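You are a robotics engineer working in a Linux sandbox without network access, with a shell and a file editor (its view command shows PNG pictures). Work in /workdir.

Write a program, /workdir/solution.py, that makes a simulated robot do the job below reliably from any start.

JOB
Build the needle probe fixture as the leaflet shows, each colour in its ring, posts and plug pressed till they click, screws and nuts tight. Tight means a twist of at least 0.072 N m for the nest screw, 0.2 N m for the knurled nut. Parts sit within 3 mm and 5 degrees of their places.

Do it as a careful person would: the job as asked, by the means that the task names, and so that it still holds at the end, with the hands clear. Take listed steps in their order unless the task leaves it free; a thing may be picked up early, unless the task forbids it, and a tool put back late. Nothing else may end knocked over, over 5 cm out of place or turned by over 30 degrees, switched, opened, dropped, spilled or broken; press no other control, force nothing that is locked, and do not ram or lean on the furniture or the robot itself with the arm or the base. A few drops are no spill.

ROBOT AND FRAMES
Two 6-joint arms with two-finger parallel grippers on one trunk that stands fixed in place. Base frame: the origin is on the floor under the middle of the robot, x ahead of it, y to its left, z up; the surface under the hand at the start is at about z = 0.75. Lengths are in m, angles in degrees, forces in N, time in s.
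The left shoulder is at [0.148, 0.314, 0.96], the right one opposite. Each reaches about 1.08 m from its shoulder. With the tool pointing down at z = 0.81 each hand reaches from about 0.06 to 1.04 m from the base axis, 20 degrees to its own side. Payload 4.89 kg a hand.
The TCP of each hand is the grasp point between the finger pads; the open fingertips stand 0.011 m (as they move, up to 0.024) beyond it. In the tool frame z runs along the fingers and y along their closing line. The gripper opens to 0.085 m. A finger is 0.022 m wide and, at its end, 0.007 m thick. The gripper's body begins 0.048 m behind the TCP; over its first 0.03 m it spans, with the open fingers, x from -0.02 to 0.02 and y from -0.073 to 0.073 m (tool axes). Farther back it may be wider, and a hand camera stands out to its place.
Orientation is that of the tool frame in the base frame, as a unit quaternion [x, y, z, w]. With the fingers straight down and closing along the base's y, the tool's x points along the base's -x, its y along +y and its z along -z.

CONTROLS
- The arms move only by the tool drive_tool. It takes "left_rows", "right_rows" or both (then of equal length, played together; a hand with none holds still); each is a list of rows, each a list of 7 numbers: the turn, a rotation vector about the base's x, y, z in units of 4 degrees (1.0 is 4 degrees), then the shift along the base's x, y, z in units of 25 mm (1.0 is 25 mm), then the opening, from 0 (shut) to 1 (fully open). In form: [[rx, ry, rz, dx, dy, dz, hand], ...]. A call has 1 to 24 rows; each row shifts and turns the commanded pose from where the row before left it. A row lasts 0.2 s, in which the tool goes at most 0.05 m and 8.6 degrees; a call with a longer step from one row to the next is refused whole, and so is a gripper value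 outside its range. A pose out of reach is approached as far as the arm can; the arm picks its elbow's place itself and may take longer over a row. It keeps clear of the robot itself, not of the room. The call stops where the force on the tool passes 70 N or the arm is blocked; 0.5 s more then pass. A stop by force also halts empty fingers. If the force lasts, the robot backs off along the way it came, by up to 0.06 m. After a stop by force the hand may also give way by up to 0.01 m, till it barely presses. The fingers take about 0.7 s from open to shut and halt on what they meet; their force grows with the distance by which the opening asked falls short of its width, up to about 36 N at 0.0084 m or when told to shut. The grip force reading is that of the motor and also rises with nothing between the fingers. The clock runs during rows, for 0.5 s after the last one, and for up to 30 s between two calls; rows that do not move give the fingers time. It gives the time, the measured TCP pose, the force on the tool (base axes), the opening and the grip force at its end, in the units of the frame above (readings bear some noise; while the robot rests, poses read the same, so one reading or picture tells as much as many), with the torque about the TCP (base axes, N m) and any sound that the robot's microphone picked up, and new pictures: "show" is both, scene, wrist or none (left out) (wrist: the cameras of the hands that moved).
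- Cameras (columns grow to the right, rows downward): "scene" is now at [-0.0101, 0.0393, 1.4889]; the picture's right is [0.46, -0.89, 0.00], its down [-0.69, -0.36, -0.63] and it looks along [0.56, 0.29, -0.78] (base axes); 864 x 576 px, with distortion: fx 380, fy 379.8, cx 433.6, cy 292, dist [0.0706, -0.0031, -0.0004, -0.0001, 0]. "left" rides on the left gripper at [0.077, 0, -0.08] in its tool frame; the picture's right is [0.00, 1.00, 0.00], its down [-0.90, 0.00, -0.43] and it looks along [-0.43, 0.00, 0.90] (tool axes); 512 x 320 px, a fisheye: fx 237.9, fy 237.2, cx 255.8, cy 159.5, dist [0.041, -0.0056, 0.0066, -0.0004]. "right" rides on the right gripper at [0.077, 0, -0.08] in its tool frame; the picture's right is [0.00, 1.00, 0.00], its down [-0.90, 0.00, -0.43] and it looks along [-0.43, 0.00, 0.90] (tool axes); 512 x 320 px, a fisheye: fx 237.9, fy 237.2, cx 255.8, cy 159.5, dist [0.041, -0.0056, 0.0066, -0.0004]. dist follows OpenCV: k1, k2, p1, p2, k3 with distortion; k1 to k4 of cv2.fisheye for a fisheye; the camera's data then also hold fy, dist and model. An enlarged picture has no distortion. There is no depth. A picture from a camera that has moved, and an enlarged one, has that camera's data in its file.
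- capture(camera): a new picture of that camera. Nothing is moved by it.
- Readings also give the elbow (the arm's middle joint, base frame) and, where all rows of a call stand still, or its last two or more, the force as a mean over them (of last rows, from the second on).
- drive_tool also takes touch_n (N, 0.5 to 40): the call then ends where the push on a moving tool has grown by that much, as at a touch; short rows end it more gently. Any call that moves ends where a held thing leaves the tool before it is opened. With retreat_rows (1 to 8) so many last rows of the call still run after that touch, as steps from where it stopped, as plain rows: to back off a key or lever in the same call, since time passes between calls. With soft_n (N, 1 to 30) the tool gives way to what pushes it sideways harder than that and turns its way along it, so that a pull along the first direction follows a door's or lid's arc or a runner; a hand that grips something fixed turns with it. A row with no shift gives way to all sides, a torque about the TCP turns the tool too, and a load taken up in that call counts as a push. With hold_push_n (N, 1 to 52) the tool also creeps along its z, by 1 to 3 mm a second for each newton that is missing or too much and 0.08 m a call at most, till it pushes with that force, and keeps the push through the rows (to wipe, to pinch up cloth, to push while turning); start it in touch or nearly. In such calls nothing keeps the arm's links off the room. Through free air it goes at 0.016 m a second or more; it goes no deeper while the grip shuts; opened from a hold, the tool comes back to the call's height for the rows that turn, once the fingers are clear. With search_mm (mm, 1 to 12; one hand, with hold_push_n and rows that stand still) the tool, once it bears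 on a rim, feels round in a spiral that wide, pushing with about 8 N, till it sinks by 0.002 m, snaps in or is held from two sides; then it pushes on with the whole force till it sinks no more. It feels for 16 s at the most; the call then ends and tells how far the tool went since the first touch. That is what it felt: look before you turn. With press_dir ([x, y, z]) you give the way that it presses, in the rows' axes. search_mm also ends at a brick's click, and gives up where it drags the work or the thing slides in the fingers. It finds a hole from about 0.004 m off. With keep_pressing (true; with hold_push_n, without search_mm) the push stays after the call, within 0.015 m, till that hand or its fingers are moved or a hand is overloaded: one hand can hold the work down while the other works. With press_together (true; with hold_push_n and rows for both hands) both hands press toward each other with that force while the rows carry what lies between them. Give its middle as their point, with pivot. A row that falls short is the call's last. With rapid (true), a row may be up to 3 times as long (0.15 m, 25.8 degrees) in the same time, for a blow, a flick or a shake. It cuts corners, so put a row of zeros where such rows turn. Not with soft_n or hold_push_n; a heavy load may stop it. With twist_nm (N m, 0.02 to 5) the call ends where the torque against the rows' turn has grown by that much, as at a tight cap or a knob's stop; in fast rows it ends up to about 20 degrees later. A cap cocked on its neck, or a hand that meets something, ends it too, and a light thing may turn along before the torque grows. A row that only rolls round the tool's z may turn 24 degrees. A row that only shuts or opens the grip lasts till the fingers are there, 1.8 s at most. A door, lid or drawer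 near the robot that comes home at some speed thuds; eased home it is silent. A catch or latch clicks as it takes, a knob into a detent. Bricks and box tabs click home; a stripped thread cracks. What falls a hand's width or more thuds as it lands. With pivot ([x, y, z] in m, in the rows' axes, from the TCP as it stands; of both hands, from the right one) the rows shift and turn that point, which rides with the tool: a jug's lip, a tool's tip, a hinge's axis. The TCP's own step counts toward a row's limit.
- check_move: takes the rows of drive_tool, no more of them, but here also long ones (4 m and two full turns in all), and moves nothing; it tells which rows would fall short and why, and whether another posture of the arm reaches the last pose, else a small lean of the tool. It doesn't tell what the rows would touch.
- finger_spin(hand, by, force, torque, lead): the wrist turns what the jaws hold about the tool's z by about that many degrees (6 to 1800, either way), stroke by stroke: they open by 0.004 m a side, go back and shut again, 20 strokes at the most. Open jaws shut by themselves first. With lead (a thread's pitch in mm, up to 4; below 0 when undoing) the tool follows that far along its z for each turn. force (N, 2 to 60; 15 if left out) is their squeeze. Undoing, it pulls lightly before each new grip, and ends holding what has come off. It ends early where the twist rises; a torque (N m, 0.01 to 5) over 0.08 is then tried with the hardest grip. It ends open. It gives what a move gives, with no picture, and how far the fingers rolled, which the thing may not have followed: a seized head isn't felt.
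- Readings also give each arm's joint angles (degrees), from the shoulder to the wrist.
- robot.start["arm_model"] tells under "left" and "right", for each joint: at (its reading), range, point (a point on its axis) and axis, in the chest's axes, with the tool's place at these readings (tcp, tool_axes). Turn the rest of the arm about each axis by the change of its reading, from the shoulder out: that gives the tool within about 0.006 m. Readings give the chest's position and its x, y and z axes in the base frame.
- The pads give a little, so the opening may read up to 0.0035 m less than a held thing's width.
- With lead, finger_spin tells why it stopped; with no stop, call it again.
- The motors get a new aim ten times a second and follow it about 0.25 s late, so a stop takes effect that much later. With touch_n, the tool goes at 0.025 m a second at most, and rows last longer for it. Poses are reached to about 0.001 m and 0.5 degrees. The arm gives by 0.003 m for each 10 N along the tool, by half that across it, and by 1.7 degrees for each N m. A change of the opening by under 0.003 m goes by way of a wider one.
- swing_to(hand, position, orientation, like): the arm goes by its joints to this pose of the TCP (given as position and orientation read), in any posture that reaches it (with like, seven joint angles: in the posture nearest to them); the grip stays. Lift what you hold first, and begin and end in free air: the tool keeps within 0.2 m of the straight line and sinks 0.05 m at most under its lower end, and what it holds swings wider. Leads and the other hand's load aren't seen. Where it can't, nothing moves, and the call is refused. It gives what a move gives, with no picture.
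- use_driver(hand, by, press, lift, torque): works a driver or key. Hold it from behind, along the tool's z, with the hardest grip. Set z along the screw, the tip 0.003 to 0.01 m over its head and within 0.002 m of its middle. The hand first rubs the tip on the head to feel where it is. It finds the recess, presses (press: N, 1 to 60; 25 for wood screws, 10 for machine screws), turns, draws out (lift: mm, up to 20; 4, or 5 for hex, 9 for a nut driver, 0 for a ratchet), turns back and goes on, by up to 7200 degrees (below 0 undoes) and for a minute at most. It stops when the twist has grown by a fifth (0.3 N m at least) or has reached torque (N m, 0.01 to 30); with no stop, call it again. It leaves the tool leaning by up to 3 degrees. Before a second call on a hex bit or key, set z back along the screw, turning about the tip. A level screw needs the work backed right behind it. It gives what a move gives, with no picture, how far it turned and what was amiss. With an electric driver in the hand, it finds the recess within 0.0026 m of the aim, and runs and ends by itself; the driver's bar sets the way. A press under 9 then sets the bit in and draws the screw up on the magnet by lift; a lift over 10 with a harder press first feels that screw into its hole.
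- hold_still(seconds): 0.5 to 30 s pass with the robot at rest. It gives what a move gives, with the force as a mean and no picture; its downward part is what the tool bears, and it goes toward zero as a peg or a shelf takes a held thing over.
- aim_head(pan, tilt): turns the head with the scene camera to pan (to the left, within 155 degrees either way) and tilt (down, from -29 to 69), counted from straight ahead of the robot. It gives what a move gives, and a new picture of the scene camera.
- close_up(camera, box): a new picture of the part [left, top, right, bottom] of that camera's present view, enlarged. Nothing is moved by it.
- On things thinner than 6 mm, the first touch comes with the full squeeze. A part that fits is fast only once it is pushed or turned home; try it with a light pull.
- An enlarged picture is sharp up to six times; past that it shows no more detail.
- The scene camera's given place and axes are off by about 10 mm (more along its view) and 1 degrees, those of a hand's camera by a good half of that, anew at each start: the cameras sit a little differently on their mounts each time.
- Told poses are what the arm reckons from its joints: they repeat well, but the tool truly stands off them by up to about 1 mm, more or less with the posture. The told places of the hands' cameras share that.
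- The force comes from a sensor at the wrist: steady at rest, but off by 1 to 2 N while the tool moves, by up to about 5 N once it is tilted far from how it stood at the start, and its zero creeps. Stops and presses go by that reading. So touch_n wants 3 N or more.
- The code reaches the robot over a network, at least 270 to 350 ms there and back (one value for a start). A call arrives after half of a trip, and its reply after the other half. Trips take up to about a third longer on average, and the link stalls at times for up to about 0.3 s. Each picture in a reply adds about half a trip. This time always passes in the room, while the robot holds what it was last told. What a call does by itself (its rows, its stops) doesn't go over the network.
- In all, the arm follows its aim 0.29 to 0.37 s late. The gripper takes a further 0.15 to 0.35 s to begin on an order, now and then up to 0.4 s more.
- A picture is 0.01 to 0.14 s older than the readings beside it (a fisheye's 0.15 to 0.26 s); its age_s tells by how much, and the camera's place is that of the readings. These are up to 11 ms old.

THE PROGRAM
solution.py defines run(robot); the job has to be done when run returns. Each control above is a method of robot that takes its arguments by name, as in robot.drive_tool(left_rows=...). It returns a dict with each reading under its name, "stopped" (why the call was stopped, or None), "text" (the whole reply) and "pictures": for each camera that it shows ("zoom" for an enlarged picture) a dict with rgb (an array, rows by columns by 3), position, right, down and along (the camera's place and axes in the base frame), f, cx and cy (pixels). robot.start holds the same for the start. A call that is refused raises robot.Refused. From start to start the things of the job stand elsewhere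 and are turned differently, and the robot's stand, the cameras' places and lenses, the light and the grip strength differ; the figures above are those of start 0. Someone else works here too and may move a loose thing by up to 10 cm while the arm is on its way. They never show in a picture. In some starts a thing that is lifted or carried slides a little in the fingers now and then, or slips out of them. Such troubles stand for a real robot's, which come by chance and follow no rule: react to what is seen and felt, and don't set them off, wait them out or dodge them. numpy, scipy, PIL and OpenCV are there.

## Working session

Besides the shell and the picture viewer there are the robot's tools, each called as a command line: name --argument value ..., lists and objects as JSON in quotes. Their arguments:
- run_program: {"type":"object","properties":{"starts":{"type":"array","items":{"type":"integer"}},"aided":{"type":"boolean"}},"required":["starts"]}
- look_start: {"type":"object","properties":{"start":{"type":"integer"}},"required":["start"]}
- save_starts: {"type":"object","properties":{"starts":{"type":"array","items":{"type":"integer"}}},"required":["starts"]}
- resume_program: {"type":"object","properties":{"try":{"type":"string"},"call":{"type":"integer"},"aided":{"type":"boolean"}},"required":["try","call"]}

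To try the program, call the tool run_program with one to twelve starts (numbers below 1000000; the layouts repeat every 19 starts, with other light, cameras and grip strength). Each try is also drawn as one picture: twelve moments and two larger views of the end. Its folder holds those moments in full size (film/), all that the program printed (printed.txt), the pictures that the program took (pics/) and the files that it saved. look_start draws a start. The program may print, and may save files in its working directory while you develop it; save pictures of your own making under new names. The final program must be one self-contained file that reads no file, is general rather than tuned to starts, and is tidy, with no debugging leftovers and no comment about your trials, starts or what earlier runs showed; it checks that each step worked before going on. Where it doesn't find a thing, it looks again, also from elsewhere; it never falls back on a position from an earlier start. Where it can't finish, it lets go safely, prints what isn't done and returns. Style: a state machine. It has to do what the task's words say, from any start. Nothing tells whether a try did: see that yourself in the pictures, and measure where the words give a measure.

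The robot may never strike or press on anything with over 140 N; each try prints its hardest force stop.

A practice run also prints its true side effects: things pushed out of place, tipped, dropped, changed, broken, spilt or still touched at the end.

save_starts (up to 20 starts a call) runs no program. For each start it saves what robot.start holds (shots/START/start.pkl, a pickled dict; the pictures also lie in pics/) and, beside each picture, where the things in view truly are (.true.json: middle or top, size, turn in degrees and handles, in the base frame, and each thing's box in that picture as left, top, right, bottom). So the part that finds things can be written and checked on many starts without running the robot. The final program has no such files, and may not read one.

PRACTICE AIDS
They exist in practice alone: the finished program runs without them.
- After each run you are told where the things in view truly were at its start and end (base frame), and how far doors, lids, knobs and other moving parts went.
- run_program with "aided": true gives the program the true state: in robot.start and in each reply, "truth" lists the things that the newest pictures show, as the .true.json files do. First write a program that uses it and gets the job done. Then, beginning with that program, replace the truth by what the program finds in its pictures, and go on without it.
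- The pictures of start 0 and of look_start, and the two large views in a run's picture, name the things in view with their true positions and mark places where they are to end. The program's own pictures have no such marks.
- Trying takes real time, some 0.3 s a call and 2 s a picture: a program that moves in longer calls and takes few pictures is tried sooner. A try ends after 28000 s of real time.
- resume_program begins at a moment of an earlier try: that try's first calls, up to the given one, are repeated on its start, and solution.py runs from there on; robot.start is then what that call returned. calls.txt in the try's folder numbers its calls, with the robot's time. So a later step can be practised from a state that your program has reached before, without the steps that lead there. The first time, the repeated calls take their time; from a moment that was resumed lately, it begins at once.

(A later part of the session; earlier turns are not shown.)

```bash
cd /workdir; cat src/g_machine.py
```

```text
# ---------------------------------------------------------------- the job

# 'place' is the part's pose on the base. It meets the fixture 'entry' above that place, is turned
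# rather than pushed for the last 'thread', and 'clicks' if it has to be pressed home.
Step = namedtuple("Step", "kind place entry thread clicks", defaults=(0, False))
STEPS = [Step(NEST, pose((0, 0, PLATE)), 6),
         *(Step(SCREW, pose((x, 0, 9)), 12, thread=3) for x in SCREW_HOLES),
         Step(BOARD, pose((0, 0, 21)), 5),
         *(Step(SLEEVE, pose((x, 0, PLATE)), STUD_TOP - PLATE) for x in STUDS),
         Step(BRIDGE, pose((0, 0, 43)), STUD_TOP - 43),
         *(Step(NUT, pose((x, 0, 55)), STUD_TOP - 55, thread=7) for x in STUDS),
         *(Step(PROBES[colour], pose((x, y, 23)), 32) for colour, x, y in PROBE_RINGS),
         Step(PLUG, pose((*SOCKET, PLATE)), 6, clicks=True),
         *(Step(POSTS[colour], pose((*POST_RINGS[colour], 5)), 8, clicks=True) for colour in ("black", "red"))]
STOCK = [(BRIDGE, 1), (NEST, 1), (BOARD, 1), (PLUG, 1), (NUT, 2), *((post, 1) for post in POSTS.values()),
         (SLEEVE, 2), (SCREW, 2)]
SURVEY_SPOTS = np.array([(560, y, TABLE) for y in (745, 495, 245, -5)] + [(815, y, TABLE) for y in (-5, 245, 495, 745)])
SURVEY_ROLLS = (0, 80, -80)
MOST_TRIES = 20
SCREW_GRIP = grip(8.8, 12.8, pitch=8, along=6.5)
SCREW_TWIST, SCREW_STROKE, SCREW_STROKES = 0.078, np.linspace(15, -17, 5), 48
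NUT_PITCH, NUT_TWIST = 1.25, 0.32


class State(Enum):
    PARK = auto()
    SURVEY = auto()
    CALIBRATE = auto()
    TAKE_STOCK = auto()
    CHOOSE = auto()
    SEARCH = auto()
    APPROACH = auto()
    GRASP = auto()
    PLACE = auto()
    LAY_DOWN = auto()
    TURN_OVER = auto()
    PUT_BACK = auto()
    TURN_SCREW = auto()
    TURN_NUT = auto()
    CHECK = auto()
    RECOVER = auto()
    REVIEW = auto()
    END = auto()


class Builder:
    """The state machine: each state is the method of its name and returns the next state."""

    def __init__(self, robot):
        self.robot, self.arm, self.bench = robot, Arm(robot), Bench()
        DEV.bench, DEV.builder = self.bench, self  #dev
        self.pictures, self.base, self.lane = [], None, SURVEY_SPOTS[:, 0].max()
        self.fitted, self.tries, self.number = {}, [0] * len(STEPS), 0
        self.thing, self.plan, self.grip = None, None, None
        self.aside, self.fastened = False, False

    @property
    def step(self):
        return STEPS[self.number]

    @property
    def goal(self):
        return self.base @ self.step.place

    def build(self):
        state = State.PARK
        state = getattr(DEV, 'first', state)  #dev
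        while state is not State.END:
            DEV.tag = f"{state.name} {self.step.kind.name}"; DEV.say(state.name, self.number, self.step.kind.name); DEV.snap(self, state)  #dev
            try:
                state = getattr(self, state.name.lower())()
            except (Dropped, Blocked, self.robot.Refused) as trouble:
                DEV.say(state.name, self.step.kind.name, repr(trouble), self.arm.tool[:3, 3], loud=True)  #dev
                self.tries[self.number] += 1
                state = State.RECOVER if self.bench.things and self.tries[self.number] <= MOST_TRIES else State.END

    def finish(self):
        """Lets go, takes the hand away and tells what isn't done."""
        for action in (self.put_back, self.retire):
            try:
                action()
            except (Dropped, Blocked, self.robot.Refused):
                print(f"The arm could not {action.__name__.replace('_', ' ')}.")
        left = [step.kind.name for number, step in enumerate(STEPS) if number not in self.fitted]
        print("Not done: " + ", ".join(left) if left else "The fixture is built.")

    def retire(self):
        self.arm.travel(pose((480, 480, TABLE + 280), FINGERS_DOWN), self.lane)

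    def view(self, point, roll, radius):
        """A picture of what lies within the radius of a point, or None if the arm can't bring the camera there."""
        tool = self.arm.outlook(point, roll, max(210, radius / 0.48))
        if strain(tool) == np.inf or self.bench.crowding(tool, 0, WIDE_OPEN, self.bench.walls) == np.inf:
            return None
        if not self.arm.load_width:
            self.arm.opening = WIDE_OPEN
        self.arm.travel(tool, self.lane)
        return self.arm.look(point, radius)

    def views(self, points, rolls, radius):
        return list(filter(None, (self.view(point, roll, radius) for point, roll in product(points, rolls))))

    # ---- getting to know the bench

    def park(self):
        return State.SURVEY if park_right_arm(self.robot) else State.END

    def survey(self):
        self.pictures = []
        for roll in SURVEY_ROLLS:
            self.pictures += self.views(SURVEY_SPOTS, [roll], 204)
            self.arm.gains = white_balance(self.pictures)
            for picture in self.pictures:
                picture.balance(self.arm.gains)
            places = GRID[WITHIN_REACH] + UP * TABLE
            found = best_first(sighting for picture in self.pictures for sighting in detect(picture, BASE, places))
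            if found and found[0].quality > PLAIN:
                self.base = found[0].pose
                self.lane = self.base[0, 3] + 25
                return State.CALIBRATE
        return State.END

    def calibrate(self):
        """Finds how the camera sits on the hand, from views of the base all round and a touch on its plate."""
        arm, middle, pictures, frames = self.arm, BASE.centre(self.base), [], []
        places = grid_around(apply(self.base, BASE.anchor), 32, self.base[2, 3])
        for roll, aside, distance in ((100, 0, 240), (0, 90, 300), (0, -90, 300), (-100, 0, 240)):
            arm.travel(arm.outlook(middle + (0, aside, 0), roll, distance), self.lane)
            picture = arm.look(middle, 150)
            found = detect(picture, BASE, places)
            if found and found[0].quality > 0.6:
                pictures.append(picture)
                frames.append(found[0].pose)
        tip = fingertip(0)
        arm.opening = 0
        arm.travel(pose(apply(self.base, (0, 28, PLATE)), FINGERS_DOWN), self.lane)
        touched = arm.lower([(TABLE + PLATE + tip + 10, 10), (TABLE + tip - 5, 1.5)], 5)
        plate_height = arm.tool[2, 3] - tip
        arm.rise()
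        if touched and len(pictures) >= 3:
            arm.mount_error, self.base, misfit = calibrate(pictures, frames, plate_height)
            DEV.say('cal', off(arm.mount_error, np.eye(4)), self.base[:3, 3], yaw_of(self.base), misfit, loud=True); DEV.data.update(err=arm.mount_error, base=self.base, gains=arm.gains)  #dev
            if misfit < 0.7:
                return State.TAKE_STOCK
        self.tries[0] += 4
        return State.SURVEY if self.tries[0] < MOST_TRIES else State.END

    def take_stock(self):
        bench, pictures, self.pictures = self.bench, self.pictures, []
        for picture in pictures:
            picture.correct(self.arm.mount_error)
        bench.table = self.base[2, 3]
        bench.things.append(Thing(BASE, self.base))
        bench.note_ground(pictures)
        bench.note_walls()
        bench.revise(pictures)
        for kind, count in STOCK:
            bench.discover(pictures, kind, count)
        bench.ground[:] = UNSEEN
        bench.note_ground(pictures)
        DEV.say('stock', len(bench.things), loud=True); DEV.data.update(ground=bench.ground.copy())  #dev
        return State.CHOOSE

    def find_base(self):
        """Makes sure of the base, which can slide on the table; returns the move that it is seen to have made."""
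        arm, table = self.arm, self.bench.table
        fixture, middle = make_base(STEPS[number] for number in self.fitted), BASE.centre(self.base)
        blinded = arm.load_width and self.thing.kind.flat
        for roll in (None,) if blinded else (None, *SURVEY_ROLLS):
            picture = arm.look(middle, 150) if roll is None else self.view(middle, roll, 158)
            if not picture:
                continue
            screens = [(self.thing.kind.shape, arm.tool @ inverse(self.grip.tool))] if arm.load_width else []
            starts = [self.base]
            if roll is not None:
                places = grid_around(apply(self.base, BASE.anchor), 140, table)
                starts += [pose((*seen.pose[:2, 3], table), yaw=yaw_of(seen.pose))
                           for seen in detect(picture, fixture, places, screens)]
            frames = [fit([picture], fixture, start, STANDING, 2, screens) for start in starts]
            seen = best_first(Sighting(edge_quality(picture, fixture, frame, screens, 0.25), frame)
                              for frame in frames)[0]
            DEV.say('  base', seen.quality, off(seen.pose, self.base), loud=roll is not None or np.abs(off(seen.pose, self.base)).max() > 2); DEV.add(kind='base', guess=self.base, pose=seen.pose, q=seen.quality)  #dev
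            if seen.quality > 0.6:
                return self.move_base(seen.pose)
        return np.eye(4)

    def move_base(self, frame):
        move, self.base = frame @ inverse(self.base), frame
        for thing in self.bench.things:
            if thing.kind is BASE or thing in self.fitted.values():
                thing.pose = move @ thing.pose
        return move

    # ---- finding a part

    def choose(self):
        """Picks the first step that is left, and the thing to take for it or out of its way."""
        left = [number for number in range(len(STEPS)) if number not in self.fitted]
        if not left:
            return State.REVIEW
        self.number, self.fastened = left[0], False
        if self.tries[self.number] >= MOST_TRIES:
            return State.END
        ready = self.bench.loose(self.step.kind)
        if ready:
            self.thing = self.bench.lying_on(ready[0]) or ready[0]
        else:
            self.thing = None if self.bench.trails[self.step.kind] else self.bench.propped_up()
        return State.APPROACH if self.thing else State.SEARCH

    def sweeps(self):
        """Sets of wide pictures: of where the part was last seen, and then of the whole table."""
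        trails = self.bench.trails[self.step.kind]
        while trails:
            yield self.views([np.r_[trails.pop()[:2], self.bench.table + 10]], SURVEY_ROLLS, 140)
        for roll in SURVEY_ROLLS:
            yield self.views(SURVEY_SPOTS, [roll], 192)

    def search(self):
        """Follows up the leads of each sweep with a closer look from three sides."""
        kind, bench = self.step.kind, self.bench
        bench.dead_ends = []
        for pictures in self.sweeps():
            bench.revise(pictures)
            leads = [] if bench.loose(kind) else bench.leads(pictures, kind)
            while leads and not bench.loose(kind):
                DEV.say('  lead', leads[0])  #dev
                bench.discover(self.views(leads[:1], SURVEY_ROLLS, kind.radius + 20), kind, fallen=True)
                bench.dead_ends.append(leads.pop(0))
            bench.note_ground(pictures)
            if bench.loose(kind):
                DEV.say('found', kind.name, len(bench.dead_ends), bench.loose(kind)[0].centre(), tilt_of(bench.loose(kind)[0].pose), loud=True)  #dev
                return State.CHOOSE
        return State.CHOOSE if bench.propped_up() else State.END

    def lose(self, place):
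        self.bench.forget(self.thing, place)
        return State.CHOOSE

    def make_plan(self):
        """A plan to fit the thing, or else to put it aside so that it is easier to take."""
        thing, bench = self.thing, self.bench
        plan = None
        if thing.kind is self.step.kind:
            plan = bench.plan(thing, [shifted(self.goal, UP * self.step.thread)], thing.kind.grips)
        self.aside = not plan
        if thing.kind.is_upturned(thing.pose):
            plan = bench.turning_plan(thing)
        return plan or bench.resting_plan(thing) or bench.rescue_plan(thing)

    def approach(self):
        """Goes over the thing and measures it, if it can be seen from there."""
        arm, bench, thing = self.arm, self.bench, self.thing
        self.tries[self.number] += 1
        self.plan = self.make_plan()
        for last_look in (False, False, True):
            if not self.plan:
                DEV.say('no plan', thing.kind.name, thing.pose[:3, 3], tilt_of(thing.pose), loud=True)  #dev
                break
            DEV.say('  plan', self.plan.cost, 'aside', self.aside, 'tool', self.plan.tool[:3, 3], *heading(self.plan.tool), 'goal', *heading(self.plan.goal @ self.plan.grip.tool))  #dev
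            arm.opening = WIDE_OPEN
            arm.travel(self.plan.tool, self.lane)
            picture = arm.look(thing.centre(), thing.kind.radius + 30)
            if picture.shows(apply(thing.pose, thing.kind.shape.spots), bench.screens(thing)).mean() < 0.6:
                return State.GRASP
            seen = recognise(picture, thing.kind, thing.pose, bench.screens(thing))
            DEV.say('  seen', seen.quality, off(seen.pose, thing.pose), loud=seen.quality < PLAIN); DEV.add(kind=thing.kind.name, guess=thing.pose, pose=seen.pose, q=seen.quality)  #dev
            if seen.quality < FAINT:
                bench.failed_tools.append(self.plan.tool)
                break
            thing.pose = bench.settled(thing.kind, seen.pose)
            bench.note_ground([picture])
            self.plan = self.make_plan()
            if self.plan and (last_look or is_near(raised(self.plan.tool), arm.tool)):
                return State.GRASP
        bench.missed_places.append(thing.centre())
        return self.lose(thing.centre())

    # ---- moving a part

    def grasp(self):
        arm, plan = self.arm, self.plan
        arm.travel(plan.tool, self.lane)
        arm.open_to(plan.opening)
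        arm.lower([(plan.tool[2, 3] + 4, 10), (plan.tool[2, 3], 2)], 5)
        if arm.tool[2, 3] < plan.tool[2, 3] + 3 and (arm.pinch() if plan.grip.makeshift else arm.shut_on(plan.grip.width)):
            self.note_grip(plan.grip)
            arm.rise()
            if plan.grip.makeshift:
                return State.LAY_DOWN
            return State.TURN_OVER if self.thing.kind.is_upturned(self.thing.pose) else State.PLACE
        DEV.say('grasp failed', self.thing.kind.name, arm.tool[2, 3] - plan.tool[2, 3], arm.width, loud=True)  #dev
        self.bench.failed_tools.append(plan.tool)
        self.bench.missed_places.append(self.thing.centre())
        self.let_go()
        return self.lose(self.thing.centre())

    def note_grip(self, grip):
        self.grip = grip
        self.arm.hold(apply(inverse(grip.tool), self.thing.kind.corners))

    def measure_grip(self):
        """Finds how the part sits in the fingers now; tells whether the picture shows that."""
        kind, tool = self.thing.kind, self.arm.tool
        expected = tool @ inverse(self.plan.grip.tool)
        picture = self.arm.look(apply(expected, kind.corners.mean(0)), np.ptp(kind.corners, axis=0).max() / 2 + 16)
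        seen = find_in_hand(picture, kind, expected, tool)
        DEV.say('  in hand', kind.name, seen.quality, off(inverse(tool) @ seen.pose, inverse(tool) @ expected), loud=seen.quality < PLAIN or np.abs(off(seen.pose, expected)).max() > 2.5); DEV.add(kind=kind.name, guess=expected, pose=seen.pose, q=seen.quality)  #dev
        if seen.quality > FAINT:
            self.note_grip(self.grip._replace(tool=inverse(seen.pose) @ tool))
        return seen.quality > FAINT

    def place(self):
        """Brings the part over its goal, lines it up as it sits in the fingers and lowers it by feel."""
        arm, bench, thing, goal = self.arm, self.bench, self.thing, self.plan.goal
        arm.travel(goal @ self.grip.tool, self.lane)
        for feel in (False, True, True):
            if not self.measure_grip():
                break
            if not self.aside:
                goal = self.find_base() @ goal
            if not bench.can_hold(thing, goal, self.grip):
                DEV.say('cannot hold', thing.kind.name, loud=True)  #dev
                self.aside, goal = True, bench.resting_place(thing, self.grip)
                if goal is None:
                    break
            target = goal @ self.grip.tool
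            target = DEV.spoil(self, target)  #dev
            arm.travel(target, self.lane)
            if self.seat(target[2, 3], feel):
                if thing.kind is not self.step.kind:
                    bench.trails[self.step.kind].append(thing.centre())
                thing.pose = goal
                arm.open_to(self.grip.width + RELEASE_GAP)
                arm.rise()
                return State.CHOOSE if self.aside else State.CHECK
            arm.rise()
        return State.PUT_BACK

    def seat(self, height, feel):
        """Lowers the part till it stops, if told so feeling for its hole; tells whether it can be let go there.

        'height' is where the tool is once the part is down. After each stop the hand gives way, so that
        a part that rubs in its hole goes farther the next time.
        """
        arm, step = self.arm, self.step
        way = self.thing.kind.corners[:, 2].max() / 2 if self.aside else step.entry - step.thread
        stages = [(height + way + 4, 10), (height + way - 3, 1.5), (height + 4, 3.5), (height - 10, 1.5)]
        arm.clicked, left = False, np.inf
        while arm.lower(stages, 4 if self.aside else 6):
            before, left = left, arm.tool[2, 3] - height
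            DEV.say('  seat', self.thing.kind.name, left, loud=abs(left) > 1.5 and not step.clicks)  #dev
            if feel and left > 1.5:
                arm.feel_for_hole()
                DEV.say('  felt', arm.tool[2, 3] - height, loud=True)  #dev
                feel, left = False, np.inf
            elif step.clicks and not self.aside:
                if left < way + 3:
                    arm.lower([(height - 12, 1)], 20)
                self.fastened = arm.clicked
                DEV.say('  press', self.fastened, arm.tool[2, 3] - height, loud=not self.fastened)  #dev
                return self.fastened
            elif left < 1.5 or left > before - 0.7:
                return left < (2.5 if self.aside else min(0.6 * way, 10))
        return False

    def touch_down(self, target):
        self.arm.travel(target, self.lane)
        self.arm.lower([(target[2, 3] + 35, 10), (target[2, 3] - 10, 2)], 4)

    def let_go(self):
        self.arm.open_to(self.plan.opening)
        self.arm.rise()

    def lay_down(self):
        """Sets a part that is held anyhow down in the open, to be looked at afresh."""
        self.touch_down(self.plan.goal @ self.grip.tool)
        self.let_go()
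        self.bench.trails[self.thing.kind].append(self.thing.centre())
        return self.lose(self.thing.kind.centre(self.plan.goal))

    def turn_over(self):
        """Stands an upturned part on its far end and eases it down, letting it swivel between the pads."""
        arm, goal = self.arm, self.plan.goal
        self.touch_down(goal @ self.grip.tool)
        foot, pads = min(apply(goal, self.thing.kind.corners), key=lambda corner: corner[2]), apply(arm.aim, (0, 0, 15))
        arc = (foot + turn(part * swing(goal[:3, 2], UP)) @ (pads - foot) for part in np.linspace(0, 1, 24))
        arm.play([shifted(arm.aim, point - pads) for point in arc if point[2] > self.bench.table + 22], touch_n=12)
        self.let_go()
        return self.lose((foot + arm.tool[:3, 3]) / 2)

    def put_back(self):
        """Sets a held part down where it was taken, to be looked at afresh."""
        arm, plan = self.arm, self.plan
        if not arm.load_width:
            return State.CHOOSE
        DEV.say('put back', self.thing.kind.name, loud=True)  #dev
        source = plan.tool @ inverse(plan.grip.tool)
        self.touch_down(source @ self.grip.tool if self.bench.can_hold(self.thing, source, self.grip) else plan.tool)
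        self.let_go()
        self.bench.failed_tools.append(plan.tool)
        self.find_base()
        return self.lose(self.thing.centre())

    def recover(self):
        """After a drop or a blocked move: gets clear and finds out where the part is."""
        place = self.arm.tool[:3, 3]
        if self.arm.load_width:
            return State.PUT_BACK
        self.arm.open_to(min(self.arm.width + RELEASE_GAP, WIDE_OPEN))
        self.arm.rise()
        if self.thing is None or self.thing not in self.bench.things or not self.thing.loose:
            return State.CHOOSE
        if self.thing.kind is self.step.kind and level_gap(place, self.goal[:, 3]) < 50:
            return State.CHECK
        behind = (self.thing.centre() - place) * (1, 1, 0)
        return self.lose(place + unit(behind) * min(np.linalg.norm(behind), 75))

    # ---- fastening and checking

    def height_over(self, picture, number, thing, least=PLAIN):
        """How far above its place the picture shows a step's part, or None if it isn't there."""
        step = STEPS[number]
        goal = self.base @ step.place
        seen = best_first(sight(picture, step.kind, shifted(goal, UP * lift), IN_PLACE, 1.2, self.bench.screens(thing))
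                          for lift in np.arange(0, step.thread + 3, 2.0))[0]
        DEV.say('  check', step.kind.name, seen.quality, off(seen.pose, goal), loud=seen.quality < PLAIN); DEV.add(kind=step.kind.name, guess=goal, pose=seen.pose, q=seen.quality)  #dev
        height, centred = seen.pose[2, 3] - goal[2, 3], level_gap(seen.pose[:, 3], goal[:, 3]) < 2.5
        return height if seen.quality > least and centred and height > -2.3 and tilt_of(seen.pose) < 4 else None

    def check(self):
        """Looks whether the part is in its place; a screw or nut goes on to be turned and comes back here."""
        step, thing = self.step, self.thing
        middle, radius, least = step.kind.centre(self.goal), step.kind.radius + 15, FAINT if self.fastened else PLAIN
        self.arm.open_to(WIDE_OPEN)
        height = self.height_over(self.arm.look(middle, radius), self.number, thing, least)
        for roll in SURVEY_ROLLS:
            if height is None:
                self.find_base()
                picture = self.view(step.kind.centre(self.goal), roll, radius)
                height = picture and self.height_over(picture, self.number, thing, least)
        if height is None:
            DEV.say('check failed', step.kind.name, loud=True)  #dev
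            return self.lose(self.goal[:3, 3])
        thing.pose = shifted(self.goal, UP * height)
        if step.thread and not self.fastened:
            return State.TURN_SCREW if step.kind is SCREW else State.TURN_NUT
        if height < 2.5 and (self.fastened or not step.clicks):
            thing.pose, thing.loose, self.fitted[self.number] = self.goal, False, thing
        DEV.say('  fitted', step.kind.name, self.number in self.fitted, height, loud=self.number not in self.fitted)  #dev
        return State.CHOOSE

    def turn_screw(self):
        """Turns the head with the fingertips just over the nest, in strokes short enough to clear its rim."""
        arm, loose = self.arm, SCREW_GRIP.width + 3.6
        hold = self.goal @ pose(yaw=0 if self.step.place[0, 3] > 0 else 180) @ SCREW_GRIP.tool
        arm.opening = loose
        arm.travel(hold, self.lane)
        if arm.lower([(hold[2, 3] + 10, 10), (hold[2, 3] - 3, 0.8)], 4) and arm.tool[2, 3] < hold[2, 3] + 2:
            DEV.say('  screw touch', arm.tool[2, 3] - hold[2, 3])  #dev
            hold[2, 3] = min(arm.tool[2, 3], hold[2, 3]) + 0.1
            stroke = [turned(hold, UP * angle, self.goal[:3, 3]) for angle in SCREW_STROKE]
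            back, shut, firm = stroke[::-1], [0] * len(stroke), 0
            arm.move(stroke[0])
            there = arm.shut_on(SCREW_GRIP.width)
            arm.open_to(loose)
            if not there:
                arm.rise()
                return self.lose(self.goal[:3, 3])
            for count in (SCREW_STROKES, *[4] * 8):
                arm.play((stroke + back) * count, (shut + [loose] * len(back)) * count)
                arm.open_to(loose)
                arm.move(stroke[0])
                arm.open_to(0)
                arm.play(path(arm.aim, stroke[-1], 10), twist_nm=SCREW_TWIST)
                firm = firm + 1 if "torque" in arm.stop and abs(arm.width - SCREW_GRIP.width) < 1 else 0
                DEV.say('  stroke', count, firm, loud=not firm)  #dev
                arm.open_to(loose)
                self.fastened = firm == 2
                if self.fastened:
                    break
                arm.move(stroke[0])
        return self.end_turning(hold)

    def end_turning(self, hold):
        self.arm.rise()
        self.arm.travel(hold, self.lane)
        self.tries[self.number] += 0 if self.fastened else 4
        return State.CHECK if self.tries[self.number] <= MOST_TRIES else State.END

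    def turn_nut(self):
        arm, grip = self.arm, NUT.grips[0]
        frame = self.bench.best_hold(NUT.alike(self.thing.pose), grip, grip.width + 10, self.bench.solids(self.thing))[1]
        hold = shifted(frame @ grip.tool, UP * 1.5)
        arm.opening = grip.width + 10
        arm.travel(hold, self.lane)
        arm.lower([(hold[2, 3], 10)], 5)
        for _ in range(5):
            arm.spin(by=1800, lead=NUT_PITCH, torque=NUT_TWIST)
            self.fastened = "torque asked" in arm.stop
            if self.fastened:
                break
        DEV.say('nut', _, self.fastened, hold[2, 3] - arm.tool[2, 3], loud=True)  #dev
        return self.end_turning(hold)

    def review(self):
        """Looks at the whole fixture from three sides; a part on top that has left its place is done again."""
        middle = apply(self.base, (0, -10, 35))
        pictures = self.views([middle], (-60, 0, 60), 125)
        gone = [number for number, thing in self.fitted.items()
                if thing.kind not in (NEST, SCREW, BOARD, SLEEVE)
                and all(self.height_over(picture, number, thing) is None for picture in pictures)]
        DEV.say('review', gone, loud=True)  #dev
        for number in gone:
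            self.thing = self.fitted.pop(number)
            self.lose(self.thing.centre())
        return State.CHOOSE if gone else State.END


def run(robot):
    builder = Builder(robot)
    builder.build()
    builder.finish()
```

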